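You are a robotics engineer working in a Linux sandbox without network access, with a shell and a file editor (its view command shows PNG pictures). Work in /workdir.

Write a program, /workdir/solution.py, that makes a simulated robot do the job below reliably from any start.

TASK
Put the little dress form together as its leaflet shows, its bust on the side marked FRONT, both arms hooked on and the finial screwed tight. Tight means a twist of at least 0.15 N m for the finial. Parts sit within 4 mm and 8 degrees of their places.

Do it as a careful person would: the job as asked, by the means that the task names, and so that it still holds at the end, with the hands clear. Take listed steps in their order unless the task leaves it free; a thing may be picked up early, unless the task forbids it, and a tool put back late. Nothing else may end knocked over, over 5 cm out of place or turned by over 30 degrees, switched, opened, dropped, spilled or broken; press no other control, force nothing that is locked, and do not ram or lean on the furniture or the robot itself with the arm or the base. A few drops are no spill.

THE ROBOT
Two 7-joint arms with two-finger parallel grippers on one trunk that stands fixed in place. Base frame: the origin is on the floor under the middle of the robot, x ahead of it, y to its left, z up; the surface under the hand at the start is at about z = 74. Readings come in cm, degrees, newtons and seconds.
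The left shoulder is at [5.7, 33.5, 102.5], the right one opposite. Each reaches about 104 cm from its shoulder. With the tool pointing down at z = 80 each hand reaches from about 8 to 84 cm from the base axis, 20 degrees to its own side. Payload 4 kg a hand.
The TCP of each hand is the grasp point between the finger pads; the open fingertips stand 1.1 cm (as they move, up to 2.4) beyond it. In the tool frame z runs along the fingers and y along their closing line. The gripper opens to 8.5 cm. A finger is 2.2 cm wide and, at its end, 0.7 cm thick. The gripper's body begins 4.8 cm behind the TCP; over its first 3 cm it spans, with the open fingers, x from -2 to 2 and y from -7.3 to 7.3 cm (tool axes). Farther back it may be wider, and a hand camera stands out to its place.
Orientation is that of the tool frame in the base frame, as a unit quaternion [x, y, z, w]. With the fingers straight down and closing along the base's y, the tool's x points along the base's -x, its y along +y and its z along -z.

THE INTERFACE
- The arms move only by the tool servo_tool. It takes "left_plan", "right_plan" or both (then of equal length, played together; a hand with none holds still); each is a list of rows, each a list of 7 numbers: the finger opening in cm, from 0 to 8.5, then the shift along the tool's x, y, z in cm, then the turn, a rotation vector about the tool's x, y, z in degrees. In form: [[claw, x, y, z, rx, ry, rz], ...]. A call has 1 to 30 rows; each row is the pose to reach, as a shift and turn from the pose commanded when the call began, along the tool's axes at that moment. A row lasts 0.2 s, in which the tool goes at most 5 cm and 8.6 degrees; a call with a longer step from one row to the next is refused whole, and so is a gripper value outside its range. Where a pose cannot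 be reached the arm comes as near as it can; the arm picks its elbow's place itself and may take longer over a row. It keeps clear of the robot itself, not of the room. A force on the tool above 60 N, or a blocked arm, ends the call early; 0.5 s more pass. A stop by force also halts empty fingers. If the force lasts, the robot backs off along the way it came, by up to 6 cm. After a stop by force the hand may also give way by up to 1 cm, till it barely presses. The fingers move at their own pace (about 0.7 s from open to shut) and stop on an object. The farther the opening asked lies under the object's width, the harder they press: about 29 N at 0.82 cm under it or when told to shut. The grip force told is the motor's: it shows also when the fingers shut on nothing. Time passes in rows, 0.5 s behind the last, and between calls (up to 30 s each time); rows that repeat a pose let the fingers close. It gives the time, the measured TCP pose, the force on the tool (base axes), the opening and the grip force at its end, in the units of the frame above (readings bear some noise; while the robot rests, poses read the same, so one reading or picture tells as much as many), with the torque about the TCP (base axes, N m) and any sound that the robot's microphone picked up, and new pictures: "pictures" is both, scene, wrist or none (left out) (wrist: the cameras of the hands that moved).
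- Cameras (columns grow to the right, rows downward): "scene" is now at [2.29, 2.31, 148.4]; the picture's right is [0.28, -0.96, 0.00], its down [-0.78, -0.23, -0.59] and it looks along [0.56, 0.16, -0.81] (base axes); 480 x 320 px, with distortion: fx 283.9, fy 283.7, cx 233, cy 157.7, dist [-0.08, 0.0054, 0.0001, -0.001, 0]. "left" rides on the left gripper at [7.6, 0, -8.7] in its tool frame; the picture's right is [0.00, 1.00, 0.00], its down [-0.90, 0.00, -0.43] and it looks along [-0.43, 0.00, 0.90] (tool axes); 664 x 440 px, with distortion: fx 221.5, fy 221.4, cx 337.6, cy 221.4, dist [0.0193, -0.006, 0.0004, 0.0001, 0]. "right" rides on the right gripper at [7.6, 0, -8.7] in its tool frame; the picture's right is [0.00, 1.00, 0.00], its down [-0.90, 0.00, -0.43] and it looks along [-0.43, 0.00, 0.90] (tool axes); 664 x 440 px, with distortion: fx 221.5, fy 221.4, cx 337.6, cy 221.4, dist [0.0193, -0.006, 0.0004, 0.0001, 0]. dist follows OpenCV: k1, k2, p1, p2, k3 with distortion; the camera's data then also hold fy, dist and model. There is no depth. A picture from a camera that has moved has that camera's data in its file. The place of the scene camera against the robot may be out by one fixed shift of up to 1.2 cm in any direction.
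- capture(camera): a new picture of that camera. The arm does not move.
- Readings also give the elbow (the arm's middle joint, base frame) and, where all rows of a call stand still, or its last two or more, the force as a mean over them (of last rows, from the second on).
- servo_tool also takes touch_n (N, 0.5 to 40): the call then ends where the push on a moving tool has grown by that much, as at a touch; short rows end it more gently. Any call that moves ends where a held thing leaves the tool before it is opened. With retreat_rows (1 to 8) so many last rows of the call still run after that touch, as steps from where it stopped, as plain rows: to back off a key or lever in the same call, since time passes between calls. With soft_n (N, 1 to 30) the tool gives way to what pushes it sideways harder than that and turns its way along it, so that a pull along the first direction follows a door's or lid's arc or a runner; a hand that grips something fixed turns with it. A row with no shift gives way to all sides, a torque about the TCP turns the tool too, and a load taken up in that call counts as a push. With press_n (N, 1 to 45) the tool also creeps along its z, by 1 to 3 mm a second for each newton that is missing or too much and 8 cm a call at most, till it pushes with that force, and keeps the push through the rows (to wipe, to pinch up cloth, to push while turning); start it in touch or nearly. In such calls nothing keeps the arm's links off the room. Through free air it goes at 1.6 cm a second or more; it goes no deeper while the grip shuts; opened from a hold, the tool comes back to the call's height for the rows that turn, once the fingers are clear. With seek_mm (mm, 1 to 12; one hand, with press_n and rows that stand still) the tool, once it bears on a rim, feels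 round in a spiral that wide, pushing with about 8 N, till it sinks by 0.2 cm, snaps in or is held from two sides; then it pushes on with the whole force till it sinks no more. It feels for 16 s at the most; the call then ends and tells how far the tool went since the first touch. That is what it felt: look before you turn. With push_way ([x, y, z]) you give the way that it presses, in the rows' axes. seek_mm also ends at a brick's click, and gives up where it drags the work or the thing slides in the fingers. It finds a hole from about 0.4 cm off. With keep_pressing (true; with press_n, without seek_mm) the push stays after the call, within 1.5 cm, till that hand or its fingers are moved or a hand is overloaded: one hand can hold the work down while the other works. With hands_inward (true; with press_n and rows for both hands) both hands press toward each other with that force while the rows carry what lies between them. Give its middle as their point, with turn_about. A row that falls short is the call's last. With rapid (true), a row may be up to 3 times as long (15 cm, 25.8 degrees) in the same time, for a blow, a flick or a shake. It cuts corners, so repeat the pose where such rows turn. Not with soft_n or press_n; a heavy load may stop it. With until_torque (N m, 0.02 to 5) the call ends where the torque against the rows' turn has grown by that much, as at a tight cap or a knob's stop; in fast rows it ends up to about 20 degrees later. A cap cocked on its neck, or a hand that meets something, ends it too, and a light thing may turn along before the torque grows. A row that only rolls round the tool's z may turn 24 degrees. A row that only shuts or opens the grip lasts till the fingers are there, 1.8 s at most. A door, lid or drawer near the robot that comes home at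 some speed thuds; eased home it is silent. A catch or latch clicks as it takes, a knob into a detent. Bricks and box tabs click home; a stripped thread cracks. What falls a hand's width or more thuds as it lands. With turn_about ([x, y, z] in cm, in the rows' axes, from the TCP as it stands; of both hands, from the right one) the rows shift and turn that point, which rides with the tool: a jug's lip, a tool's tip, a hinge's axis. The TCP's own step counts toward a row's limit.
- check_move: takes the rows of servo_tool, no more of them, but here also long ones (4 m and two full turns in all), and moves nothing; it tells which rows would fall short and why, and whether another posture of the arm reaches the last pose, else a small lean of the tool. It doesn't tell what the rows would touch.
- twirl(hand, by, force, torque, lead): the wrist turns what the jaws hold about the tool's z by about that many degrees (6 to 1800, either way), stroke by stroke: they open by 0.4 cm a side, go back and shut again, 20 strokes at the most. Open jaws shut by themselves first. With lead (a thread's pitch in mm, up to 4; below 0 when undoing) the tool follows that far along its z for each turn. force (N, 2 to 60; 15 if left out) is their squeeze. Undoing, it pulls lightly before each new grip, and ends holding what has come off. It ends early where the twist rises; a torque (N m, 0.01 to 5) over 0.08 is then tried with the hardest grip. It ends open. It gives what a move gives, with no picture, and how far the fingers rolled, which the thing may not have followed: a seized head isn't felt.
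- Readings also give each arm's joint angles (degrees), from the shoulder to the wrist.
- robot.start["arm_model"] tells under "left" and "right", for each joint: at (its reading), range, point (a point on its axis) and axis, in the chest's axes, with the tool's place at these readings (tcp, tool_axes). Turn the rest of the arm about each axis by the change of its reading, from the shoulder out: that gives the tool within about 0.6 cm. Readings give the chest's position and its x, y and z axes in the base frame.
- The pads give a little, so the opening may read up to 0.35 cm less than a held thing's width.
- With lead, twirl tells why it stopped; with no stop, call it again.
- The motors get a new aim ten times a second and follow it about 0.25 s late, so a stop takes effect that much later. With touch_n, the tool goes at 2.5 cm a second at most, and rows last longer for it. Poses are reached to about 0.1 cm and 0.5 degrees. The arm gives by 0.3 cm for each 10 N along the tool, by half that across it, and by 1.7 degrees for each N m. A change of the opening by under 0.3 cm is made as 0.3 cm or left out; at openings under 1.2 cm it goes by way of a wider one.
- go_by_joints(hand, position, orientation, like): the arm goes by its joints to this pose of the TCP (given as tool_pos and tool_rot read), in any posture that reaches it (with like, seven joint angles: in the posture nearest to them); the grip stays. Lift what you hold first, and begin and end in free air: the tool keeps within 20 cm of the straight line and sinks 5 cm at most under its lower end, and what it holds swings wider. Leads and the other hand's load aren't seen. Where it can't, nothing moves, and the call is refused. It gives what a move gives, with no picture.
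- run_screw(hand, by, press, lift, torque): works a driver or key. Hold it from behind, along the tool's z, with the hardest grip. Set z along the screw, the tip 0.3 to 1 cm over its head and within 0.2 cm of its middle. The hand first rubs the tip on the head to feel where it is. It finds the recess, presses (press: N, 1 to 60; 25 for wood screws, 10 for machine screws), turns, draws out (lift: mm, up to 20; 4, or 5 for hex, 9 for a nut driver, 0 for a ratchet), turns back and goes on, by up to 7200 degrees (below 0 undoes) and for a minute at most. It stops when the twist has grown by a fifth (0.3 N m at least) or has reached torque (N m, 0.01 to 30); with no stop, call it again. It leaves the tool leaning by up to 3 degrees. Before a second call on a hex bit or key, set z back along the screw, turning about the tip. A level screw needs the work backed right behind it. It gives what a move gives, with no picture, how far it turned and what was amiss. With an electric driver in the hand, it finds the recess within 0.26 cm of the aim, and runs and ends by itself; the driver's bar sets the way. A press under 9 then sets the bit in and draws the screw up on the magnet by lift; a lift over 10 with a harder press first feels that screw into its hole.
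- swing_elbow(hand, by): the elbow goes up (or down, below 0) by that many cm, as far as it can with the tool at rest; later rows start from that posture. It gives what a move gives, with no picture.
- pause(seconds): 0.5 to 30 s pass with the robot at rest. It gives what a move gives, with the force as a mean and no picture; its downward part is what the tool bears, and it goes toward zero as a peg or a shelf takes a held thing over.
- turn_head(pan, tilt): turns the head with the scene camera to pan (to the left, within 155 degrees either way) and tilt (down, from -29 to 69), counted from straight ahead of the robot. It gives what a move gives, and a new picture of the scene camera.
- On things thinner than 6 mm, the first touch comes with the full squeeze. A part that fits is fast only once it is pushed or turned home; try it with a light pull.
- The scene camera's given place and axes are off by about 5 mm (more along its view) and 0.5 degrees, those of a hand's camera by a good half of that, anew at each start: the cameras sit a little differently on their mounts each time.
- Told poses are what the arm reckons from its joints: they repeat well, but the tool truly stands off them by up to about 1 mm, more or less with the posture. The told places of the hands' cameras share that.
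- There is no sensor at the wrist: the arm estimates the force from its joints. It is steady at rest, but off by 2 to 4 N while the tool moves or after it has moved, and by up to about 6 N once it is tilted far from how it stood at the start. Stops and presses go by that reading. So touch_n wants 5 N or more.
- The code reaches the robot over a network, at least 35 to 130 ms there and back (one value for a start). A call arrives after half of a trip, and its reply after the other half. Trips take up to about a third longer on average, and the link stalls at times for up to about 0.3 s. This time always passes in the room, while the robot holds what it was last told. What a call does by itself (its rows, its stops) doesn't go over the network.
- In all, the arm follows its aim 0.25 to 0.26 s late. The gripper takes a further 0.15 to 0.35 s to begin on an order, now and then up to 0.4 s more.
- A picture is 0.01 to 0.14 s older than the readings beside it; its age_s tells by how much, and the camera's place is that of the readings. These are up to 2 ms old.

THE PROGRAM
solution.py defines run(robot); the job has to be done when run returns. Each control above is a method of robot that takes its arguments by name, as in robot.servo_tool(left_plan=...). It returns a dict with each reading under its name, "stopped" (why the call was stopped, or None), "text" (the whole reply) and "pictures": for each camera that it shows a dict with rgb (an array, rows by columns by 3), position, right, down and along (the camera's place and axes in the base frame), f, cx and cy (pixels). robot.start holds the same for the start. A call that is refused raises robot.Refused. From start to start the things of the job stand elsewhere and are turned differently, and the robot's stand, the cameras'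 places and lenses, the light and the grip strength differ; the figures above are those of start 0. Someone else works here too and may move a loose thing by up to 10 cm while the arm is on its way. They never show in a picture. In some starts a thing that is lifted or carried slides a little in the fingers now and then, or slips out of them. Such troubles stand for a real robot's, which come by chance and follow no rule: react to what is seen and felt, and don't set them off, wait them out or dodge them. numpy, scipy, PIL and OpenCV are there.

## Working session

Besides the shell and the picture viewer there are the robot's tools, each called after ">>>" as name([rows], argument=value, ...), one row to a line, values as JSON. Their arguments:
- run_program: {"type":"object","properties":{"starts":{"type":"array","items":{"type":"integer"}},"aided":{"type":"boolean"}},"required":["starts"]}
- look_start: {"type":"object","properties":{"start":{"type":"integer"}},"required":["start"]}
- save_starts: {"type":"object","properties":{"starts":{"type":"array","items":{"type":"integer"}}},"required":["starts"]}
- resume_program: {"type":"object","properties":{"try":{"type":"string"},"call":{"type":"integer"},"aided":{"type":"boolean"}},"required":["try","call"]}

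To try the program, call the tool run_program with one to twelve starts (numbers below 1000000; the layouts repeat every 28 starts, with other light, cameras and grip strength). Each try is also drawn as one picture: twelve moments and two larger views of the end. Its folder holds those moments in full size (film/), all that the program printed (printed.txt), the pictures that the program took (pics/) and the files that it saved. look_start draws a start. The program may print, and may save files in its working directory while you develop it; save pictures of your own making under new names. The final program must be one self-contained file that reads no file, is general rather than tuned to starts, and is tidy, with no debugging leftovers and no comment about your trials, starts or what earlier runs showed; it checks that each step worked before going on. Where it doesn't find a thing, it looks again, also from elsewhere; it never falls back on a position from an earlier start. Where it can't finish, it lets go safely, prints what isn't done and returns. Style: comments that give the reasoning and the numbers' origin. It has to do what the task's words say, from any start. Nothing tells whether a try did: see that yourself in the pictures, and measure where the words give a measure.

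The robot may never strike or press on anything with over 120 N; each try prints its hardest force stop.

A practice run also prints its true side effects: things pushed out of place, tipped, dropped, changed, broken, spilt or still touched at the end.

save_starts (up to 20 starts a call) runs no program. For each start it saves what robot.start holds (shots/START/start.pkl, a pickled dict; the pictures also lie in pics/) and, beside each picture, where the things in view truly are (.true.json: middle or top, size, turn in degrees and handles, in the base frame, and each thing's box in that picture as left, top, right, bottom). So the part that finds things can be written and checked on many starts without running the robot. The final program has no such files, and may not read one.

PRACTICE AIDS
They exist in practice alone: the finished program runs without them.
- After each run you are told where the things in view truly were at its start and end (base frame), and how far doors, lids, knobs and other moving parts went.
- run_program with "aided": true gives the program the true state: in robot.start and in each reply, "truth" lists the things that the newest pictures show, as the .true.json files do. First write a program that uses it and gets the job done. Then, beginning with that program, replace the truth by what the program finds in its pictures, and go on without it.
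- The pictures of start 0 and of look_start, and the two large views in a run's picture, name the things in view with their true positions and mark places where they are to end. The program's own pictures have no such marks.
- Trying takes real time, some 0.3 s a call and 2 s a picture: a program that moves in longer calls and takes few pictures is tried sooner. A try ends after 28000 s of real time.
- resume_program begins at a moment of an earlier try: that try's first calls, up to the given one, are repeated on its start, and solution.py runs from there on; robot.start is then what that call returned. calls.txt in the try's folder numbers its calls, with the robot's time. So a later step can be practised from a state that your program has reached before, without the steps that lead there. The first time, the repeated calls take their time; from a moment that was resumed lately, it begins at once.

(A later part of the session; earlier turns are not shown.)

```bash
cd /workdir; cat src/60_plan.py src/20_view.py
```

```text
# ---------------------------------------------------------------- choosing grasps and places

SPARE = 2.0         # the fingers open by this much more than a part's width,
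NARROW = 1.1        # and by this much where there is little room: five times the error of a close look
ABOVE = 2.5         # a part comes to the form this far over its entry
BACK_OFF = 6.0      # a hand that has let go draws back along its fingers by this much
DETOUR = 4.0        # what a second grasp costs, on the scale of the grasps' own costs
STROKE = 100.0      # the finial is turned by this much at a time, which the arms manage at full stretch
SPOTS_X, SPOTS_Y = (44, 51, 58), range(-28, 29, 7)      # where parts may be put down: both hands reach well there

Seat = namedtuple("Seat", "host offset")       # a place on the form: the host's pose times the offset


def cheapest(candidates, price, enough=4, patience=150):
    """The best of (guess, item) pairs as (cost, item), or None.

    `price` gives what an item costs on top of its guess, inf if it will not do. That takes time,
    so the items are priced in the order of their guesses, till a few have turned out usable.
    """
    best, usable = None, 0
    for guess, item in sorted((c for c in candidates if c[0] < np.inf), key=lambda c: c[0])[:patience]:
        if usable == enough or (best and guess >= best[0]):
            break
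        cost = guess + price(item)
        usable += cost < np.inf
        if cost < (best[0] if best else np.inf):
            best = cost, item
    return best


class Planner(Watch):
    """Works out, from what is known now, how a part can get to its place."""

    def way_price(self, hand, poses, opening, points, least=0.5, fellow=None):
        """The price of leading a hand straight through these poses: it grows as the room shrinks."""
        room, height = self.hand_clearance(through(poses, 1.5), opening, points)
        if room < least or height < 0 or self.posture_for(hand, poses, points, fellow) is None:
            return np.inf
        return 0.6 * max(0.0, 2.9 - room) + 5 * max(0.0, 0.8 - room)

    # ------------------------------------------------------------ on the table

    def table_way(self, solid, pose, grasp):
        """The tool over a part and at it, the fingertips kept 1.5 mm off the table."""
        tool = pose @ grasp.tool
        tips = min(put(tool, pad)[:, 2].min() for _, pad in pads(grasp.width) + pads(min(OPEN, grasp.width + SPARE)))
        tool = shift(z=np.clip(self.room.table + 0.15 - tips, 0, 0.4)) @ tool
        return [shift(z=max(5.0, put(pose, solid.points)[:, 2].max() + 2.5 - tips)) @ tool, tool]

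    def suits(self, thing, pose, grasp):
        """Whether the hand can come down round a part that lies like this, clear of it and of the table."""
        over, at = self.table_way(thing.solid, pose, grasp)
        room, height = self.hand_clearance(between(over, at, 1.5), grasp.width + NARROW, put(pose, thing.solid.skin))
        return at[2, 2] < -FLATTEST and room >= 0.15 and height >= 0

    def table_price(self, hand, thing, pose, grasp):
        if not self.suits(thing, pose, grasp):
            return np.inf
        way, points = self.table_way(thing.solid, pose, grasp), self.obstacles(thing)
        if self.hand_clearance(way[:1], OPEN, points)[0] < 0.5:     # over the part the hand is wide open, to look
            return np.inf
        return self.way_price(hand, way, grasp.width + NARROW, points, 0.2)

    def spare(self, thing, poses, width):
        """How much wider than a part the fingers may open on this way."""
        room = self.hand_clearance(between(*poses, 1.5), width + NARROW, self.obstacles(thing))[0]
        return float(np.clip(NARROW + 2 * (room - 0.6), NARROW, SPARE))

    def picks(self, thing, pose, onward):
        """(guess, (hand, grasp)) for taking a part; `onward` gives the cost of what follows."""
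        for hand in self.hands.values():
            for index, grasp in enumerate(GRASPS[thing.kind]):
                tool = pose @ grasp.tool
                if tool[2, 2] < -FLATTEST:
                    strain = hand.chain.strain(tool)
                    if strain < np.inf:
                        yield grasp.cost + strain + onward(hand, index), (hand, grasp)

    def snatches(self, thing):
        """Like `picks`, but from all sides of a part just as it lies. It may well turn between the pads."""
        x, y, z = thing.middle
        for head in ALL_ROUND:
            frame = inv(thing.pose) @ shift(x, y, max(self.room.table + 0.2, z - 1.0)) @ turn(z=head)
            across = put(inv(frame), thing.solid.points)[:, 1]
            width, frame = np.ptp(across), frame @ shift(y=(across.max() + across.min()) / 2)
            for grasp, hand in itertools.product(grasps(frame, width, 0.3, [0], carrying((0, 20, 40, 55))),
                                                 self.hands.values() if width + NARROW < OPEN else ()):
                yield (grasp.cost + 3 * width + hand.chain.strain(thing.pose @ grasp.tool),
                       (hand, grasp._replace(play=0.4 * width)))

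    # ------------------------------------------------------------ on the form

    def seats(self, thing):
        """The ways in which a part may sit on the form."""
        name, offset = SEATS[thing.kind]
        host = self.things[name]
        if thing.kind == "arm":
            taken = [t.pose[:3, 3] for t in self.things.values() if t.kind == "arm" and t.fitted]
            return [Seat(host, side @ offset) for side in (turn(), turn(z=180))
                    if all(np.linalg.norm((host.pose @ side @ offset)[:3, 3] - p) > SOCKET_Y for p in taken)]
        return [Seat(host, offset @ turn(z=spin)) for spin in range(0, 360, SYMMETRY[thing.kind] or 15)]

    def form_way(self, thing, seat, tool):
        """The tool over the form, with the part seated, at the ends of a stroke, and drawn back."""
        place = seat.host.pose @ seat.offset
        seated = [place @ turn(z=s * STROKE / 2) @ tool for s in ((0, 1, -1) if thing.kind == "finial" else (0,))]
        return [shift(z=way_in(thing.kind) + ABOVE) @ seated[0], *seated, seated[-1] @ shift(z=-BACK_OFF)]

    def choose_seat(self, hand, thing, tool, width):
        """(cost, seat) for a part that is held with the tool at this pose in its frame."""
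        points = self.obstacles(thing)
        ways = [(seat, self.form_way(thing, seat, tool)) for seat in self.seats(thing)]
        best = cheapest([(max(hand.chain.strain(pose) for pose in way[:-1]), (seat, way)) for seat, way in ways],
                        lambda item: self.way_price(hand, item[1], width + 1.2, points, 0.2), enough=2, patience=6)
        return best and (best[0], best[1][0])

    def seating_costs(self, thing):
        """A function that gives the cost of fitting a part with a hand and one of its grasps."""
        @functools.lru_cache(maxsize=None)
        def cost(hand, index):
            grasp = GRASPS[thing.kind][index]
            if not SYMMETRY[thing.kind]:        # a round part: the grasp's heading does not matter
                first = next(k for k, g in enumerate(GRASPS[thing.kind]) if np.allclose(g.tool[2], grasp.tool[2]))
                if first != index:
                    return cost(hand, first)
            best = grasp.final and self.choose_seat(hand, thing, grasp.tool, grasp.width)
            return best[0] if best else np.inf
        return cost

    def choose_turner(self):
        """(hand, grasp, seat) for turning the finial where it sits."""
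        finial = self.things["finial"]
        styles = {g.cost: g for g in GRASPS["finial"] if g.final}.values()
        options = [(best[0] + grasp.cost, hand, grasp, best[1]) for hand in self.hands.values() for grasp in styles
                   if (best := self.choose_seat(hand, finial, grasp.tool, grasp.width))]
        if not options:
            raise Trouble("no hand can turn the finial")
        return min(options, key=lambda option: option[0])[1:]

    @staticmethod
    def postures_along(hand, way):
        """The postures that an arm will go through, from where it is, on its way through these poses."""
        path = hand.chain.follow(hand.joints, through([hand.tool, *way], 4.0, 15.0))
        return hand.joints if path is None else path

    # ------------------------------------------------------------ ways round

    def choose_pick(self, thing):
        """(hand, grasp): if possible one that fits the part, else one that can pass it on."""
        seating = self.seating_costs(thing)

        def price(item):
            return self.table_price(item[0], thing, thing.pose, item[1])

        def price_with(onward):
            def total(item):
                cost = price(item)
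                best = cost < np.inf and onward(item[0], thing, item[1], seating)
                return cost + best[0] if best else np.inf
            return total

        def detours(_, index):
            return DETOUR * (1 if can_rest(thing.kind, GRASPS[thing.kind][index]) else 3)

        best = cheapest(self.picks(thing, thing.pose, seating), price)
        for count, onward in enumerate([self.choose_hand_over] * (thing.kind == "arm") + [self.choose_spot], 1):
            if best is None or best[0] > count * (DETOUR + 3):
                detour = cheapest(self.picks(thing, thing.pose, detours), price_with(onward), enough=2, patience=120)
                best = min(filter(None, (best, detour)), key=lambda b: b[0], default=None)
        best = best or cheapest(self.snatches(thing), price, patience=400)
        if best is None:
            thing.pose = None       # perhaps it lies otherwise than is thought: it is looked at again
            raise Trouble(f"no way is found to take the {thing.name}")
        return best[1]

    def with_hand_over(self, thing, seating):
        """Like `seating`, but an arm, which never lies as it must be held, may change hands first."""
        finals = [index for index, grasp in enumerate(GRASPS[thing.kind]) if grasp.final]
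        if thing.kind != "arm":
            return seating
        return lambda hand, _: DETOUR + min(seating(self.other(hand), index) for index in finals)

    def choose_spot(self, hand, thing, grasp, seating=None):
        """(cost, pose): where to put a part down; with `seating`, so that it can then be taken the right way."""
        def ways_up(fallen):
            poses = [shift(z=self.room.table) @ resting(thing.kind, down) for down in rests(thing.kind, fallen)]
            return [pose for pose in poses if self.suits(thing, shift(x=SPOTS_X[1]) @ pose, grasp)]

        def standing_up(_, index):
            return 0 if can_rest(thing.kind, GRASPS[thing.kind][index]) else np.inf

        # A part that cannot be set the right way up from this grasp is first laid so that it can be stood up.
        usual, points = ways_up(False), self.obstacles(thing)
        onward = seating and (self.with_hand_over(thing, seating) if usual else standing_up)

        def next_guess(pose):
            return min((guess for guess, _ in self.picks(thing, pose, onward)), default=np.inf) if onward else 0

        tree, candidates = cKDTree(points[points[:, 2] < self.room.table + 12, :2]), []
        for rest, x, y, yaw in itertools.product(usual or ways_up(True), SPOTS_X, SPOTS_Y, range(0, 360, 30)):
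            pose = shift(x, y) @ turn(z=yaw) @ rest
            strain = hand.chain.strain(pose @ grasp.tool)
            if strain < 3 and (room := tree.query(put(pose, thing.solid.skin[::6])[:, :2])[0].min()) > 3:
                candidates.append((strain + next_guess(pose) + 0.3 * max(0, 8 - room), pose))

        def price(pose):
            cost = self.table_price(hand, thing, pose, grasp)
            if not onward or cost == np.inf:
                return cost
            best = cheapest(self.picks(thing, pose, onward), lambda o: self.table_price(o[0], thing, pose, o[1]), 1, 6)
            return cost + best[0] - next_guess(pose) if best else np.inf
        return cheapest(candidates, price, enough=3, patience=60)

    def choose_hand_over(self, giver, thing, grasp, seating):
        """(cost, (the giver's pose, the taker's grasp)) for passing a part from hand to hand.

        That is done low over the table, so that a part that slips has not far to fall.
        """
        taker, points, candidates = self.other(giver), self.obstacles(thing), []
        for index, theirs in enumerate(GRASPS[thing.kind]):
            if not theirs.final or seating(taker, index) == np.inf:
                continue
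            across = inv(grasp.tool) @ theirs.tool
            room = self.hand_clearance_from(across, theirs.width, grasp.width)
            if room < 0.4:
                continue
            for head, tilt, roll in itertools.product((30, 60, 90), (20, 40, 60, 75), range(0, 360, 20)):
                axes = lean(-giver.chain.side * head, tilt) @ turn(z=roll)
                if (axes @ across)[2, 2] < -0.15:
                    flatness = max(axes[2, 2], (axes @ across)[2, 2]) + 1
                    guess = theirs.cost + seating(taker, index) + max(0, 1.5 - room) + flatness
                    for place in itertools.product((43, 49), (-14, 0, 14), (85, 92)):
                        pose = placed(axes, place)
                        strain = giver.chain.strain(pose) + taker.chain.strain(pose @ across)
                        candidates.append((guess + strain + (place[2] - 85) / 7, (pose, theirs)))

        def price(item):
            pose, theirs = item
            part = pose @ inv(grasp.tool)
            ways = [pose, pose @ shift(z=-BACK_OFF)], [part @ theirs.tool @ shift(z=-BACK_OFF), part @ theirs.tool]
            if (min(min(self.hand_clearance(way, OPEN, points)) for way in ways) < 2.5
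                    or self.load_clearance(thing.solid, [part], points) < 2.5):
                return np.inf
            joints = self.posture_for(giver, ways[0], points)
            return np.inf if joints is None else self.way_price(taker, ways[1], OPEN, points, 2.5, joints)
        return cheapest(candidates, price, enough=1, patience=400)

    @staticmethod
    def hand_clearance_from(across, width, fellow_width):
        """The room between two hands, as one comes to the pose `across` in the other's frame."""
        shape, fellow = hand_at(width + SPARE), hand_at(fellow_width + 1.2).skin
        return min(shape.distance(put(inv(across @ shift(z=-back)), fellow), 3.0).min() for back in (0, 2, 4, 6))

    # ------------------------------------------------------------ where to watch from

    def viewpoint(self, watcher, way, groups, joint):
        """A pose from which the free hand sees the other one's work, square to that one's own view.

        The working hand will go through the poses `way`. Each of `groups` is a set of points of
        which a good share should be seen.
        """
        worker = self.other(watcher)
        swept = skins((hand_at(worker.gap + SPARE), pose) for pose in through(way, 4.0, 25.0))
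        points = np.vstack([self.obstacles(beside=watcher), swept])
        fellow, screens = self.postures_along(worker, way), self.known() + worker.solids()
        own = unit((joint - (worker.tool @ worker.camera)[:3, 3]) * (1, 1, 0))
        candidates = []
        leans = ((20, False), (35, False), (50, False), (60, True), (78, True))
        for head, (tilt, flip), distance, rise in itertools.product(range(-135, 136, 15), leans, (16, 20, 25),
                                                                    (-18, 0, 12)):
            axes = lean(head, tilt, flip)
            dip = np.radians(tilt + (-25.5 if flip else 25.5) + rise)   # the camera is 25.5 degrees off the fingers
            sight = put(turn(z=head), (np.sin(dip), 0, -np.cos(dip)))
            pose = placed(axes, joint - distance * sight - put(axes, watcher.camera[:3, 3]))
            candidates.append((watcher.chain.strain(pose) + 4 * (unit(sight * (1, 1, 0)) @ own) ** 2
                               + distance / 6 + 3 * sight[2] ** 2, pose))

        def price(pose):
            if min(self.hand_clearance([pose], OPEN, points)) < 2.9:
                return np.inf
            camera, cost = pose @ watcher.camera, 0.0
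            for group in groups:
                local, rays = put(inv(camera), group), group - camera[:3, 3]
                depth = np.linalg.norm(rays, axis=1)
                seen = (np.abs(local[:, :2]) < local[:, 2:] * (1.3, 0.9)).all(1)
                for solid, at in screens + [(hand_at(OPEN, with_camera=False), pose)]:
                    seen &= solid.hit(put(inv(at), camera[:3, 3]), rays / depth[:, None] @ at[:3, :3])[0] > depth - 0.5
                cost -= np.log(min(1.0, 0.05 + 2 * seen.mean()))
            return np.inf if self.posture_for(watcher, [pose], points, fellow) is None else cost
        best = cheapest(candidates, price, enough=40, patience=600)


# ---------------------------------------------------------------- pictures

# Colours as (least, most) of log red/green, log blue/green and log green, each taken against the
# table's colour in the same picture, which cancels exposure and colour cast. Read off close-ups.
COLOURS = np.array([
    [(0.13, 0.27), (-0.16, 0.05), (-0.8, 0.6)],     # fabric
    [(0.27, 1.2), (-0.35, 0.2), (-2.5, -0.15)],     # dark wood
    [(0.1, 0.9), (-3.0, -0.35), (-1.5, 0.6)],       # brass
    [(0.08, 0.22), (0.04, 0.25), (-1.0, 0.9)],      # steel
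    [(-0.5, 1.0), (-1.0, 0.6), (-5.0, -0.8)],       # a hole
    [(-0.2, 0.3), (-0.2, 0.35), (-5.0, -0.7)],      # the black fingers
    [(-0.06, 0.035), (-0.07, 0.06), (-1.1, 0.5)],   # the table, lit or in shade
])


def resemblance(relative, material):
    """How much colours, divided by the table's, look like a material (0 to 1)."""
    log = np.log(np.maximum(relative, 0.02))
    value = np.stack([log[..., 0] - log[..., 1], log[..., 2] - log[..., 1], log[..., 1]], -1)
    limits = COLOURS[np.asarray(material, int)]
    if limits.ndim == 3:
        limits = limits[:, None]
    beyond = np.maximum(0, np.maximum(limits[..., 0] - value, value - limits[..., 1]))
    return np.exp(-((beyond / (0.05, 0.08, 0.25)) ** 2).sum(-1))


def table_colour(rgb):
    """The colour of the table: the middle one of the greenest large part of a picture."""
    small = cv2.resize(rgb, None, fx=0.125, fy=0.125, interpolation=cv2.INTER_AREA).reshape(-1, 3)
    small = small[small[:, 1] > 0.55 * np.percentile(small[:, 1], 70)] + 1
    green = np.log(small[:, 1] / small[:, 0])
    return np.median(small[green > np.percentile(green, 96) - 0.05], axis=0)


class View:
    """One picture, with the camera's data. `mount` is the shared correction of its camera."""

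    def __init__(self, picture, mount, tool=None, opening=OPEN):
        self.rgb = picture["rgb"].astype(np.float32)
        self.cloth = table_colour(self.rgb)
        told = np.column_stack([picture["right"], picture["down"], picture["along"]])
        self.told = shift(*picture["position"])
        self.told[:3, :3] = Rotation.from_matrix(told).as_matrix()
        self.focus = np.array([picture["f"], picture["fy"]])
        self.centre = np.array([picture["cx"], picture["cy"]])
        self.dist = np.asarray(picture["dist"], float)
        self.mount, self.tool, self.opening = mount, tool, opening
        self.drift = np.zeros(6)    # a correction for this one picture: the arm is told to 1 mm only
        self.hides = []             # (solid, pose) of the hands, which may stand in front

    @property
    def pose(self):
        return self.told @ from_six(self.mount + self.drift)

    def to_pixels(self, flat):
        """Pixels of points on the plane one unit before the lens (OpenCV's lens model)."""
        k1, k2, p1, p2, k3 = self.dist
        x, y = flat[..., 0], flat[..., 1]
        r = x * x + y * y
        grow = 1 + r * (k1 + r * (k2 + r * k3))
        return np.stack([x * grow + 2 * p1 * x * y + p2 * (r + 2 * x * x),
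                         y * grow + p1 * (r + 2 * y * y) + 2 * p2 * x * y], -1) * self.focus + self.centre

    def to_flat(self, pixels):
        flat = (pixels - self.centre) / self.focus
        for _ in range(6):
            flat = flat + (pixels - self.to_pixels(flat)) / self.focus
        return flat

    def project(self, points, border=2):
        """Pixels of points of the base frame, and which of them are in the picture."""
        seen = put(inv(self.pose), points)
        flat = seen[..., :2] / np.maximum(seen[..., 2:], 1e-3)
        pixels = self.to_pixels(np.clip(flat, -1.8, 1.8))
        size = np.array(self.rgb.shape[1::-1])
        return pixels, (seen[..., 2] > 1) & ((pixels >= border) & (pixels < size - 1 - border)).all(-1)

    def rays(self, flat):
        rays = np.c_[flat, np.ones(len(flat))] @ self.pose[:3, :3].T
        return rays / np.linalg.norm(rays, axis=1)[:, None]

    def cast(self, flat, things):
        """Depth, material and index of the first of `things` on each sight line."""
        rays, eye = self.rays(flat), self.pose[:3, 3]
        depth, material, index = np.full(len(rays), np.inf), np.full(len(rays), -1), np.full(len(rays), -1)
        for k, (solid, pose) in enumerate(things):
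            d, m = solid.hit(put(inv(pose), eye), rays @ pose[:3, :3])
            first = d < depth
            depth[first], material[first], index[first] = d[first], m[first], k
        return depth, material, index

    def sample(self, image, pixels):
        pixels = np.asarray(pixels, np.float32)
        return np.stack([ndimage.map_coordinates(layer, [pixels[..., 1], pixels[..., 0]], order=1, mode="nearest")
                         for layer in np.moveaxis(np.atleast_3d(image), 2, 0)], -1)


def outline(view, solid, pose, others, spacing=2.5):
    """The points of a solid's outline that the view ought to show as edges.

    A row holds a point in the solid's frame, its outward direction in the picture, and its material.
    """
    in_camera = inv(view.pose) @ pose
    found = []
    for k, corners in enumerate(solid.corners):
        seen = put(in_camera, corners)
        if seen[:, 2].min() < 0.5:
            continue
        flat = seen[:, :2] / seen[:, 2:]
        a = cv2.convexHull(flat.astype(np.float32) * 200, returnPoints=False)[:, 0]
        b = np.roll(a, -1)
        side = flat[b] - flat[a]
        length = np.linalg.norm(side, axis=1) + 1e-12
        run = np.r_[0, np.cumsum(length)]
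        count = int(np.clip(run[-1] * view.focus[0] / spacing, 8, 400))
        at = (np.arange(count) + 0.5) * run[-1] / count
        e = np.searchsorted(run, at) - 1
        t = (at - run[e]) / length[e]
        t = t * seen[a[e], 2] / (t * seen[a[e], 2] + (1 - t) * seen[b[e], 2])    # undo the perspective
        found.append(np.c_[corners[a[e]] + t[:, None] * (corners[b[e]] - corners[a[e]]),
                           side[e, 1] / length[e], -side[e, 0] / length[e], np.full(count, solid.materials[k])])
    found = np.vstack(found) if found else np.zeros((0, 6))
    found = found[view.project(put(pose, found[:, :3]), border=6)[1]]
    seen, normal, material = put(in_camera, found[:, :3]), found[:, 3:5], found[:, 5]
    flat, distance = seen[:, :2] / seen[:, 2:], np.linalg.norm(seen, axis=1)
    things = [(solid, pose), *others, *view.hides]
    # An edge shows if its own material lies inside it, and something else, farther off, outside.
    keep = np.ones(len(found), bool)
    for step in (-2.0, -0.7, 0.7, 2.5):
        rows = np.flatnonzero(keep)
        depth, met, index = view.cast(flat[rows] + normal[rows] * step / view.focus[0], things)
        if step < 0:
            keep[rows] = (index == 0) & (met == material[rows])
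        else:
            slack = 0.25 + 3 * step * distance[rows] / view.focus[0]
            keep[rows] = (met != material[rows]) & (depth > distance[rows] - slack)
    # If a section's top is seen as a mere sliver, its far edge is easily mistaken for its near one.
    rows = np.flatnonzero(keep & (found[:, 2] > solid.points[:, 2].max() - 0.05))
    keep[rows] = view.cast(flat[rows] - normal[rows] * 8 / view.focus[0], things[:1])[0] > distance[rows] - 3.2
    return found[keep]


# Brightness edges also come from shadows, so the two colour differences count three times as much.
OPPONENT = np.array([[0.35, 0.45, 0.2], [3.0, -3.0, 0.0], [-0.75, -0.75, 1.5]]).T


def find_edges(view, pixels, normal, material, reach):
    """How far out along its normal each outline point's edge is seen (px), and how clearly (0 to 1)."""
    steps = np.arange(-reach - 3, reach + 3.01, 0.5)
    along = np.c_[-normal[:, 1], normal[:, 0]]
    line = pixels[:, None] + steps[:, None] * normal[:, None]
    colour = sum(view.sample(view.rgb, line + s * along[:, None]) for s in (-1.0, 0.0, 1.0)) / 3
    fitting = resemblance(colour / view.cloth, material)
    value = colour @ OPPONENT
    n = len(steps) - 12
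    inner, outer = (sum(value[:, k:k + n] for k in ks) / 3 for ks in ((3, 4, 5), (7, 8, 9)))
    strength = np.linalg.norm(outer - inner, axis=2)
    inside, outside = (sum(fitting[:, k:k + n] for k in ks) / 3 for ks in ((1, 2, 3), (9, 10, 11)))
    score = np.sqrt(strength) * (0.1 + inside) * (1.3 - outside) * np.exp(-0.5 * (steps[6:-6] / reach) ** 2)
    peak = np.ones_like(score, bool)
    peak[:, 1:] &= strength[:, 1:] >= strength[:, :-1]
    peak[:, :-1] &= strength[:, :-1] >= strength[:, 1:]
    peak[:, [0, -1]] = False
    best, rows = (score * peak).argmax(1).clip(1, n - 2), np.arange(len(score))
    low, top, high = (strength[rows, best + k] for k in (-1, 0, 1))
    offset = steps[6 + best] + 0.25 * (high - low) / np.maximum(2 * top - low - high, 1e-3)
    clear = peak[rows, best] * np.clip((top / view.cloth[1] - 0.05) / 0.12, 0, 1)
    return offset.clip(-reach, reach), clear * np.clip(0.2 + 1.6 * inside[rows, best], 0, 1)
```

```bash
cd /workdir; cat src/00_head.py src/10_solid.py src/12_hand.py src/14_kit.py; cat mk.sh mkfinal.sh
```

```text
"""Puts the little dress form together: pole, hip, waist, bust, two arms, neck cap and finial, in the leaflet's order.

Seeing. Each part is modelled as a few convex pieces. The hands' cameras look the table over; the
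parts are found where no view sees the table's colour, and their outlines are then fitted to the
pictures' edges. The same fit tells how a part sits in the fingers and where the form stands.

Planning. The sections are pushed over a 23 cm pole at the edge of the arms' reach, so the grasp, the
hand and the posture are chosen together, against a model of both arms and of all that is on the
table. A part that cannot be taken as it must be held is put down anew, or changes hands.

Fitting. One hand holds the part over the form, the other watches from the side, and the part is
steered into line before it is lowered by touch. Each step is checked by sight or by feel. After any
trouble the next step is planned afresh from what is then seen.
"""

import contextlib
import copy
import functools
import itertools
from collections import namedtuple

import cv2
import numpy as np
from scipy import ndimage
from scipy.spatial import ConvexHull, cKDTree
from scipy.spatial.distance import cdist
from scipy.spatial.transform import Rotation

HANDS = ("left", "right")
OTHER = {"left": "right", "right": "left"}
SIDE = {"left": 1.0, "right": -1.0}
UP = np.array([0.0, 0.0, 1.0])


class Trouble(Exception):
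    """A step did not work out; the text says what was seen or felt."""


# ---------------------------------------------------------------- poses
# A pose is a 4 x 4 matrix. Lengths are in cm and angles in degrees throughout.

def unit(v):
    return np.asarray(v, float) / np.linalg.norm(v)


def shift(x=0.0, y=0.0, z=0.0):
    pose = np.eye(4)
    pose[:3, 3] = x, y, z
    return pose


def turn(x=0.0, y=0.0, z=0.0):
    """The pose that turns by this rotation vector."""
    pose = np.eye(4)
    pose[:3, :3] = Rotation.from_rotvec([x, y, z], degrees=True).as_matrix()
    return pose


def inv(pose):
    out = np.eye(4)
    out[:3, :3] = pose[:3, :3].T
    out[:3, 3] = -pose[:3, :3].T @ pose[:3, 3]
    return out


def put(pose, points):
    """Points of a pose's own frame, given in its parent's frame."""
    return np.asarray(points, float) @ pose[:3, :3].T + pose[:3, 3]


def placed(pose, point):
    """The same axes at another place."""
    out = pose.copy()
    out[:3, 3] = point
    return out


def six(pose):
    """Shift and rotation vector of a pose."""
    return np.r_[pose[:3, 3], Rotation.from_matrix(pose[:3, :3]).as_rotvec(degrees=True)]


def from_six(v):
    return shift(*v[:3]) @ turn(*v[3:])


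def clean(pose):
    """A pose rid of rounding errors, which would grow each time that it is fitted anew."""
    return from_six(six(pose))


def gap(a, b):
    """Distance and angle between two poses."""
    d = six(inv(a) @ b)
    return np.linalg.norm(d[:3]), np.linalg.norm(d[3:])


def angle(u, v):
    return np.degrees(np.arccos(np.clip(unit(u) @ unit(v), -1, 1)))


def heading(v):
    return np.degrees(np.arctan2(v[1], v[0]))


def lean(head, tilt, flip=False):
    """Tool axes: fingers `tilt` off straight down, pointing towards `head`, closing level.

    The hand's camera is on the underside, or with `flip` on the upper side.
    """
    return turn(z=head) @ turn(y=180.0 - tilt) @ turn(z=180.0 * flip)


# ---------------------------------------------------------------- shapes

FABRIC, WOOD, BRASS, STEEL, DARK, RUBBER, CLOTH = range(7)


class Solid:
    """A thing made of convex pieces, each given as (material, corner points)."""

    def __init__(self, pieces):
        self.pieces = [(material, np.asarray(points, float)) for material, points in pieces]
        self.materials, self.corners = zip(*self.pieces)
        self.planes = [np.unique(ConvexHull(c).equations.round(5), axis=0) for c in self.corners]
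        self.centres = np.array([(c.max(0) + c.min(0)) / 2 for c in self.corners])
        self.radii = np.array([np.linalg.norm(c - m, axis=1).max()
                               for c, m in zip(self.corners, self.centres)])
        self.points = np.vstack(self.corners)
        self.middle = (self.points.max(0) + self.points.min(0)) / 2
        self.radius = np.linalg.norm(self.points - self.middle, axis=1).max()

    def distance(self, points, far=5.0, material=None):
        """A lower bound of each point's distance from it (below 0: inside), `far` at the most."""
        out = np.full(len(points), far)
        rows = np.flatnonzero(cdist([self.middle], points)[0] < self.radius + far)
        points = points[rows]
        near = cdist(self.centres, points) < self.radii[:, None] + far
        for k in np.flatnonzero(near.any(1)):
            if material in (None, self.materials[k]):
                d = (self.planes[k][:, :3] @ points[near[k]].T + self.planes[k][:, 3:]).max(0)
                out[rows[near[k]]] = np.minimum(out[rows[near[k]]], d)
        return out

    def hit(self, origin, rays):
        """How far along each unit ray it is first met (inf: never), and in which material."""
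        depth = np.full(len(rays), np.inf)
        material = np.full(len(rays), -1)
        to = self.centres - origin
        near = (to ** 2).sum(1) - (rays @ to.T) ** 2 < self.radii ** 2
        for k in np.flatnonzero(near.any(0)):
            rows = np.flatnonzero(near[:, k])
            normals, offsets = self.planes[k][:, :3], self.planes[k][:, 3]
            slope = rays[rows] @ normals.T
            t = -(normals @ origin + offsets) / np.where(np.abs(slope) < 1e-9, 1e-9, slope)
            enter = np.where(slope <= -1e-9, t, -np.inf).max(1)
            leave = np.where(slope > -1e-9, t, np.inf).min(1)
            first = (enter < leave) & (enter > 0) & (enter < depth[rows])
            depth[rows[first]] = enter[first]
            material[rows[first]] = self.materials[k]
        return depth, material

    def skin(self):
        """Points all over its surface: 0.4 cm apart on a part, 0.8 cm on anything larger."""
        pitch, points = 0.4 if self.radius < 12.5 else 0.8, []
        for corners in self.corners:
            for a, b, c in corners[ConvexHull(corners).simplices]:
                n = int(max(map(np.linalg.norm, (a - b, b - c, c - a))) / pitch) + 1
                i, j = np.triu_indices(n + 1)
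                points.append(a + np.outer(i / n, b - a) + np.outer(1 - j / n, c - a))
        points = np.vstack(points)
        return points[np.unique(np.round(points / pitch), axis=0, return_index=True)[1]]


def skins(things):
    """Points all over these (solid, pose) pairs."""
    return np.vstack([np.zeros((0, 3))] + [put(pose, solid.skin) for solid, pose in things])


def around(points, others, margin):
    """Those points that lie within a margin of the box round some others."""
    low, high = others.min(0) - margin, others.max(0) + margin
    for axis in (2, 1, 0):
        points = points[(points[:, axis] > low[axis]) & (points[:, axis] < high[axis])]
    return points


def box(x, y, z):
    """Corners of a box, from the two ends along each axis."""
    return np.array(list(itertools.product(x, y, z)), float)


def ring(z, rx, ry=None, power=2.0, count=32):
    """A level circle or superellipse."""
    t = np.arange(count) * 2 * np.pi / count
    x, y = (np.sign(w) * np.abs(w) ** (2 / power) for w in (np.cos(t), np.sin(t)))
    return np.c_[rx * x, (rx if ry is None else ry) * y, np.full(count, z)]


def square(z, half):
    return box((-half, half), (-half, half), (z,))


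def stack(material, rings, breaks=()):
    """Pieces through a row of rings, cut at `breaks`, where the outline bends inwards."""
    cuts = [0, *breaks, len(rings) - 1]
    return [(material, np.vstack(rings[a:b + 1])) for a, b in zip(cuts, cuts[1:])]


def turned(material, profile, breaks=(), count=32):
    """A body of revolution, from its (height, radius) pairs."""
    return stack(material, [ring(z, r, count=count) for z, r in profile], breaks)


def hole(outline):
    """The dark mouth of a hole, as a film on the face that it is in."""
    return [(DARK, np.vstack([outline - 0.004 * UP, outline + 0.004 * UP]))]


# ---------------------------------------------------------------- the hand

PAD = 1.1       # half a finger's width
OPEN = 8.5


def fingertip(opening):
    """How far the tips stand beyond the TCP: they swing on 5.7 cm links, from 1.1 (open) to 2.4."""
    return 2.42 - 5.5 * (1 - np.sqrt(1 - ((opening / 2 - 0.48) / 5.715) ** 2))


def pads(opening):
    tip, half = fingertip(opening), opening / 2
    return [(RUBBER, np.vstack([box((-PAD, PAD), (s * half, s * (half + 0.7)), (tip - 3.75, tip - 0.3)),
                                box((-0.95, 0.95), (s * half, s * (half + 0.5)), (tip,))])) for s in (-1, 1)]


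@functools.lru_cache(maxsize=None)
def hand_shape(opening, with_pads=True, with_camera=True):
    """The hand in its tool frame, as measured in side views taken by the other hand."""
    tip, half = fingertip(opening), opening / 2
    pieces = [box((-2, 2), (-2, 2), (-4.8,)), box((-2, 2), (-4.1, 4.1), (-8, -10))]
    pieces = [np.vstack(pieces), box((-5.2, -3), (-1.8, 1.8), (-11.8, -8.2)),
              np.vstack([ring(-9.9, 3.8, count=12), ring(-22, 3.9, count=12)])]
    if with_camera:
        pieces += [np.vstack([box((6.3, 9.5), (-1.5, 1.5), (-9.2, -10.6)), box((7, 8.6), (-1.5, 1.5), (-8.2, -11.4)),
                              box((3.5,), (-0.6, 0.6), (-12.3,))]), box((3.5, 7.6), (-4.7, 4.7), (-16.5, -12.8))]
    for s in (-1, 1):
        backing = box((-0.95, 0.95), (s * (half + 0.6), s * (half + 1.25)), (tip - 3.75, tip - 0.6))
        joint = box((-1.75, 1.75), (s * (half + 0.15), s * (half + 1.5)), (tip - 5.0, tip - 3.8))
        corner = box((-1.5, 1.5), (s * (half + 3.0),), (tip - 5.5, tip - 4.3))
        knuckle = box((-1.95, 1.95), (s * 0.7, s * 2.0), (-7.9,))
        elbow = box((-1.5, 1.5), (s * 3.5, s * 6.7), (-6.3 - 0.2 * opening, -7.0 - 0.25 * opening))
        pieces += [backing, np.vstack([joint, corner]), np.vstack([joint * (1.1, 1, 1), knuckle]),
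                   np.vstack([corner, corner - (0, s * 1.2, 0), elbow])]
    return Solid([(RUBBER, p) for p in pieces] + (pads(opening) if with_pads else []))


def hand_at(opening, **kinds):
    return hand_shape(round(float(np.clip(opening, 0, OPEN + 0.1)), 1), **kinds)


# ---------------------------------------------------------------- the kit
# Sizes come from fitting these shapes to close-up pictures of the parts. Each part's frame stands
# as in the finished form: z up, x towards FRONT, the origin in the middle of its underside.

FOOT_TOP = 2.6
TENON, COLLAR, SHAFT, POLE_TOP = 1.85, 6.23, 21.4, 23.2     # heights on the pole
HIP_TOP, WAIST_TOP, BUST_TOP, CAP_TOP = 4.6, 2.6, 8.0, 1.0
SOCKET_Y, SOCKET_TOP = 3.88, 5.65                            # on the bust
PEG, LIMB_Y = 1.36, 1.51    # an arm's origin is the root of its peg; the limb hangs at +y
THREAD, PITCH = 0.61, 0.1   # the finial meets its thread this far over the cap, and sinks so much a turn


def section(rows, breaks=(), power=2.5):
    """A padded section from its (height, half depth, half width) rows, with the pole's hole."""
    rings = [ring(z, rx, ry, power if ry > 2 else 2.0) for z, rx, ry in rows]
    return stack(FABRIC, rings, breaks) + hole(square(rows[-1][0], 0.58))


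def bust_pieces():
    pieces = section([(0, 2.22, 3.13), (1.35, 2.5, 3.4), (2.65, 2.57, 3.48), (4.15, 2.31, 3.4), (5.45, 1.79, 3.25),
                      (6.25, 1.49, 2.79), (6.95, 1.35, 1.58), (7.25, 1.3, 1.38), (BUST_TOP, 1.3, 1.33)], [6])
    for s in (-1, 1):
        aside = np.array([0, s * SOCKET_Y, 0])
        pieces += [(BRASS, box((-0.54, 0.54), (-0.54, 0.54), (4.05, SOCKET_TOP)) + aside)]
        pieces += hole(square(SOCKET_TOP, 0.4) + aside)
        breast = [ring(0, 1.45 * r, r, count=12)[:, ::-1] + (x, s * 1.35, 2.7)
                  for x, r in ((1.8, 1.45), (2.75, 0.75), (3.08, 0.25))]
        pieces += stack(FABRIC, breast)
    return pieces


def arm_pieces():
    limb = [(-9.42, 0.3), (-9.17, 0.58), (-7, 0.66), (-5, 0.76), (-3.8, 0.77), (-1.5, 0.89), (0.18, 0.87), (0.88, 0.3)]
    shoulder = np.vstack([box((-0.75, 0.75), (-0.46, 1.57), (0, 0.72)), box((-0.75, 0.75), (0.51,), (0.9,))])
    return (stack(FABRIC, [ring(z, r, count=20) + (0, LIMB_Y, 0) for z, r in limb], [4]) + [(FABRIC, shoulder)]
            + stack(BRASS, [square(-PEG, 0.18), square(0.18 - PEG, 0.29), square(0, 0.29)]))


SHAPES = {
    "foot": Solid(turned(WOOD, [(0, 5.66), (0.2, 5.72), (0.96, 5.78), (1.33, 5.4)], count=48)
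                  + turned(WOOD, [(1.33, 2.3), (1.6, 1.9), (FOOT_TOP, 1.85)], [1]) + hole(square(FOOT_TOP, 0.64))
                  + [(BRASS, box((3.08, 4.7), (-2, 2), (1.33, 1.36)))]),       # the FRONT plate
    "pole": Solid(stack(STEEL, [square(0, 0.35), square(0.15, 0.49), square(TENON, 0.49)])
                  + turned(WOOD, [(TENON, 1.2), (2.25, 1.2), (2.63, 0.79), (3.67, 1.11), (5.01, 0.79),
                                  (5.62, 1.74), (COLLAR, 1.74)], [2, 4], 24)
                  + stack(STEEL, [square(COLLAR, 0.49), square(SHAFT - 0.2, 0.49), square(SHAFT, 0.3)])
                  + turned(STEEL, [(SHAFT, 0.24), (POLE_TOP - 0.2, 0.24), (POLE_TOP, 0.1)], count=12)),
    "hip": Solid(section([(0, 2.55, 3.89), (1, 2.64, 4.06), (2, 2.63, 4.08), (3.3, 2.49, 3.76),
                          (HIP_TOP, 2.18, 3.17)])),
    "waist": Solid(section([(0, 2.18, 3.13), (1.3, 2.01, 2.87), (WAIST_TOP, 2.18, 3.13)], [1], 2.42)),
    "bust": Solid(bust_pieces()),
    "arm": Solid(arm_pieces()),
    "cap": Solid(turned(WOOD, [(0, 1.41), (CAP_TOP, 1.41)]) + hole(ring(CAP_TOP, 0.35, count=16))),
    "finial": Solid(turned(BRASS, [(0, 0.88), (0.3, 0.88), (0.6, 0.68), (1.22, 1.23), (1.93, 1.23), (2.3, 1.08),
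                                   (2.9, 0.27)], [2])),
}

# The turn about its own z after which a part looks the same (0: any turn).
SYMMETRY = {"foot": 360, "pole": 90, "hip": 180, "waist": 180, "bust": 360, "arm": 360, "cap": 0, "finial": 0}
FRONTED = ("foot", "bust")      # these two nearly do after half a turn, but must not be mistaken

# The leaflet's order. For each kind: the part that takes it, and its place on that part.
ORDER = ("pole", "hip", "waist", "bust", "arm 1", "arm 2", "cap", "finial")
HEIGHTS = np.cumsum([COLLAR, HIP_TOP, WAIST_TOP, BUST_TOP, CAP_TOP])
SEATS = {kind: ("pole", shift(z=z)) for kind, z in zip(("hip", "waist", "bust", "cap", "finial"), HEIGHTS)}
SEATS.update(pole=("foot", shift(z=FOOT_TOP - TENON)), arm=("bust", shift(0, SOCKET_Y, SOCKET_TOP)))


def way_in(kind):
    """How far a part goes down from first meeting its host to its seat."""
    return {"pole": TENON, "arm": PEG}.get(kind) or POLE_TOP - SEATS[kind][1][2, 3]


# The ways in which a part rests on the table, each as the direction in its frame that points down.
STANDING = (0, 0, -1)
RESTS = {kind: [STANDING] for kind in SHAPES}
RESTS.update(pole=[(1, 0, 0.085)], arm=[(1, -0.115, -0.034), (-1, -0.115, -0.034)])
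# After a fall it may also lie on another face of its hull. The pole can even balance on an edge of its shaft.
FALLEN = {"hip": [(1, 0, 0.11), (0, 1, 0.05), (0, 0, 1)], "waist": [(1, 0, 0)], "pole": [(1, 1, 0.1)],
          "bust": [(-1, 0, 0.17), (1, 0, 0.36), (1, 0, -0.37)], "arm": [(0, -1, -0.15)],
          "finial": [(1, 0, -0.17), (1, 0, 0.4), (1, 0, 1.07)]}
FLATTEST = 0.45     # the cosine of 63 degrees: a flatter hand would bring the wrist down onto the table


@functools.lru_cache(maxsize=None)
def rests(kind, fallen=False):
    """A part's usual or fallen rests, with those that only differ from them by its symmetry."""
    downs, spins = FALLEN.get(kind, ()) if fallen else RESTS[kind], range(0, 360, SYMMETRY[kind] or 180)
    return np.unique([put(turn(z=spin), down).round(6) + 0.0 for down in downs for spin in spins], axis=0)


def resting(kind, down):
    """The pose of a part that rests that way up on the plane z = 0, its middle over the origin."""
    pose = np.eye(4)
    pose[:3, :3] = Rotation.align_vectors([-UP], [unit(down)])[0].as_matrix()
    x, y, _ = put(pose, SHAPES[kind].middle)
    return shift(-x, -y, -put(pose, SHAPES[kind].points)[:, 2].min()) @ pose


# A grasp: the tool's pose in the part's frame, the part's width there, how much it is disliked,
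# whether the part can be put in its place with it, and by how much the width may turn out otherwise.
Grasp = namedtuple("Grasp", "tool width cost final play", defaults=[0, False, 0.35])


def grasps(frame, width, behind, heads, styles):
    """Grasps from the +z side of `frame`, whose z axis runs through the places that are gripped.

    The pads' lowest corners come to its plane z = 0, `behind` short of that axis. Each style is
    (tilt, flip, cost, final). Grasps with which the hand would run into the part are left to the
    collision check.
    """
    return [Grasp(frame @ turn(z=head) @ shift(x=-(behind if tilt else PAD)) @ lean(0, tilt, flip)
                  @ shift(x=PAD if flip else -PAD, z=-fingertip(width)), width, cost, final)
            for head in heads for tilt, flip, cost, final in styles]


def carrying(tilts, extra=0.0):
    """Styles that only serve to move a part: the more upright the hand, the better."""
    return [(tilt, flip, tilt / 30 + extra, False) for tilt in tilts for flip in ((False, True) if tilt else (False,))]


def pinches(frame, width, cost, tilts=range(40, 141, 20), final=False):
    """Grasps across the y axis of `frame` from all round it, the fingertips 6 mm past that axis.

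    They serve to stand a fallen part up, or to get at one in a tight spot.
    """
    return [Grasp(frame @ lean(head, tilt, flip) @ shift(z=0.6 - fingertip(width)), width, cost, final)
            for head in (0, 180) for tilt in tilts for flip in (False, True)]


def can_rest(kind, grasp):
    """Whether a part that is held like this can be put down the right way up."""
    return any(unit(down) @ grasp.tool[:3, 2] > FLATTEST for down in rests(kind))


def pole_grasps():
    """The pole is taken by its shaft. To be fitted, it must be taken with the hand leaning towards its tenon."""
    found, rolls = [], (0, 90, 180, 270)
    for roll, (z, extra) in itertools.product(rolls, ((11.5, 0), (13.5, 0.6), (9.5, 0.6), (15.5, 2))):
        frame = turn(z=roll) @ shift(0.95, 0, z) @ turn(y=-90)
        fitting = [(tilt, True, cost + extra, True) for tilt, cost in ((45, 0), (35, 0.4), (22, 1.2))]
        found += grasps(frame, 1.0, 0.6, [0, 180], carrying((0, 20, 40), extra))
        found += grasps(frame, 1.0, 0.3, [180], fitting)
    # A hand that leans sideways by 22 degrees reaches farther, and takes the shaft however it is rolled.
    for roll, bank, z in itertools.product(rolls, (-22, 22), (8.5, 11.5)):
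        found += pinches(turn(z=roll + bank) @ shift(z=z), 1.2, 5, [90])
    return found


def arm_grasps():
    """An arm is lifted by its limb, and hooked on by its shoulder."""
    found = []
    for s, (z, width, extra) in itertools.product((1, -1), ((-5, 1.55, 0), (-3, 1.65, 3), (-7, 1.35, 3))):
        frame = turn(y=-90 * s) @ shift(s * z, LIMB_Y, -0.55)
        found += grasps(frame, width, 0.5, [0, 180], carrying((0, 20, 40), extra))
    fitting = [(50, True, 0, True), (35, True, 0.2, True), (50, False, 0.5, True)]
    return (found + grasps(shift(0, LIMB_Y, -1.9), 1.8, 0.4, [-90], fitting)
            + pinches(shift(0, LIMB_Y, -5) @ turn(z=90), 1.55, 3, (60, 80, 100, 120)))


ALL_ROUND = range(0, 360, 15)
# As a section slides down, the pole must pass the box on the hand's back. That takes a tilt of
# 40 degrees or more, with the camera on the other side.
SLIDING = [(44, False, 0, True), (52, False, 1, True)]
GRASPS = {
    "pole": pole_grasps(),
    "hip": (grasps(shift(z=0.35), 5.3, 0.2, [90, -90], SLIDING)
            + grasps(shift(z=0.7), 5.3, 0.5, [90, -90], carrying((0, 20, 35)))
            + pinches(shift(z=3.6), 7.9, 4, range(0, 121, 20))      # lengthwise, only its narrower top fits the jaws
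            + pinches(shift(z=HIP_TOP / 2) @ turn(x=90), HIP_TOP, 2, range(50, 131, 20))
            + pinches(shift(0, -1.2, 1.8) @ turn(z=90), 5.3, 4, (50, 130, 145))
            + pinches(shift(0, 1.2, 1.8) @ turn(z=90), 5.3, 4, (50, 130, 145))),
    "waist": (grasps(shift(z=0.3), 4.4, -0.2, [90, -90], SLIDING)
              + grasps(shift(z=0.3), 4.4, 0.2, [90, -90], carrying((0, 20, 35)))
              + grasps(shift(z=0.3), 6.25, 0.2, [0, 180], carrying((0, 20, 35), 1.5))
              + pinches(shift(z=1.4), 6.25, 3)),
    "bust": (grasps(shift(z=7.15), 2.65, 0.5, ALL_ROUND,
                    [(0, False, 0.3, True), (15, False, 0, True), (15, True, 0.3, True), (28, False, 0.3, True),
                     (28, True, 0.6, True), (40, False, 1.2, True)])
             + pinches(shift(z=8.35), 2.65, 3, (60, 80), final=True)
             + pinches(shift(z=8.35), 2.65, 4, (100,))
             + pinches(shift(z=1.7), 6.85, 2, range(80, 141, 20))),
    "arm": arm_grasps(),
    "cap": grasps(shift(z=0.15), 2.8, 0.5, ALL_ROUND,
                  [(0, False, 0.2, True), (15, False, 0, True), (15, True, 0.2, True), (28, False, 0.5, True),
                   (28, True, 0.7, True)]),
    # With the camera on top the last joint is in mid-range, which leaves it room for the strokes.
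    "finial": (grasps(shift(z=0.75), 2.45, 0.9, ALL_ROUND,
                      [(15, True, 0, True), (24, True, 0.6, True)] + carrying((0, 20, 40)))
               + pinches(shift(z=1.6), 2.45, 1.5, range(35, 116, 20))),
}


class Thing:
    """A part of the kit, and what is known of it."""

    def __init__(self, name, kind):
        self.name, self.kind, self.solid = name, kind, SHAPES[kind]
        self.pose = None                # in the base frame, when last seen; None while it is lost or held
        self.fitted = kind == "foot"    # it is part of the form

    @property
    def middle(self):
        return put(self.pose, self.solid.middle)


#!/bin/bash
# mk.sh test-file "RESUME=None;UPTO=8"
cd /workdir; (cat src/*.py dev/hooks.py dev/quiet.py; echo "$2"; cat dev/$1) > solution.py; python3 -c "import ast;ast.parse(open('solution.py').read())"
#!/bin/bash
# the final program: the sources without the logging calls
cd /workdir; python3 - <<'P'
import glob,re,ast
s=''.join(open(f).read() for f in sorted(glob.glob('src/*.py')))
s=re.sub(r'^ *self\.note\(.*\n','',s,flags=re.M)
s=s.replace('\n    def note(self, *details):\n        pass\n','')
s=s.rstrip('\n')+'\n'
ast.parse(s); assert 'note(' not in s
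open('solution.py','w').write(s)
P
```

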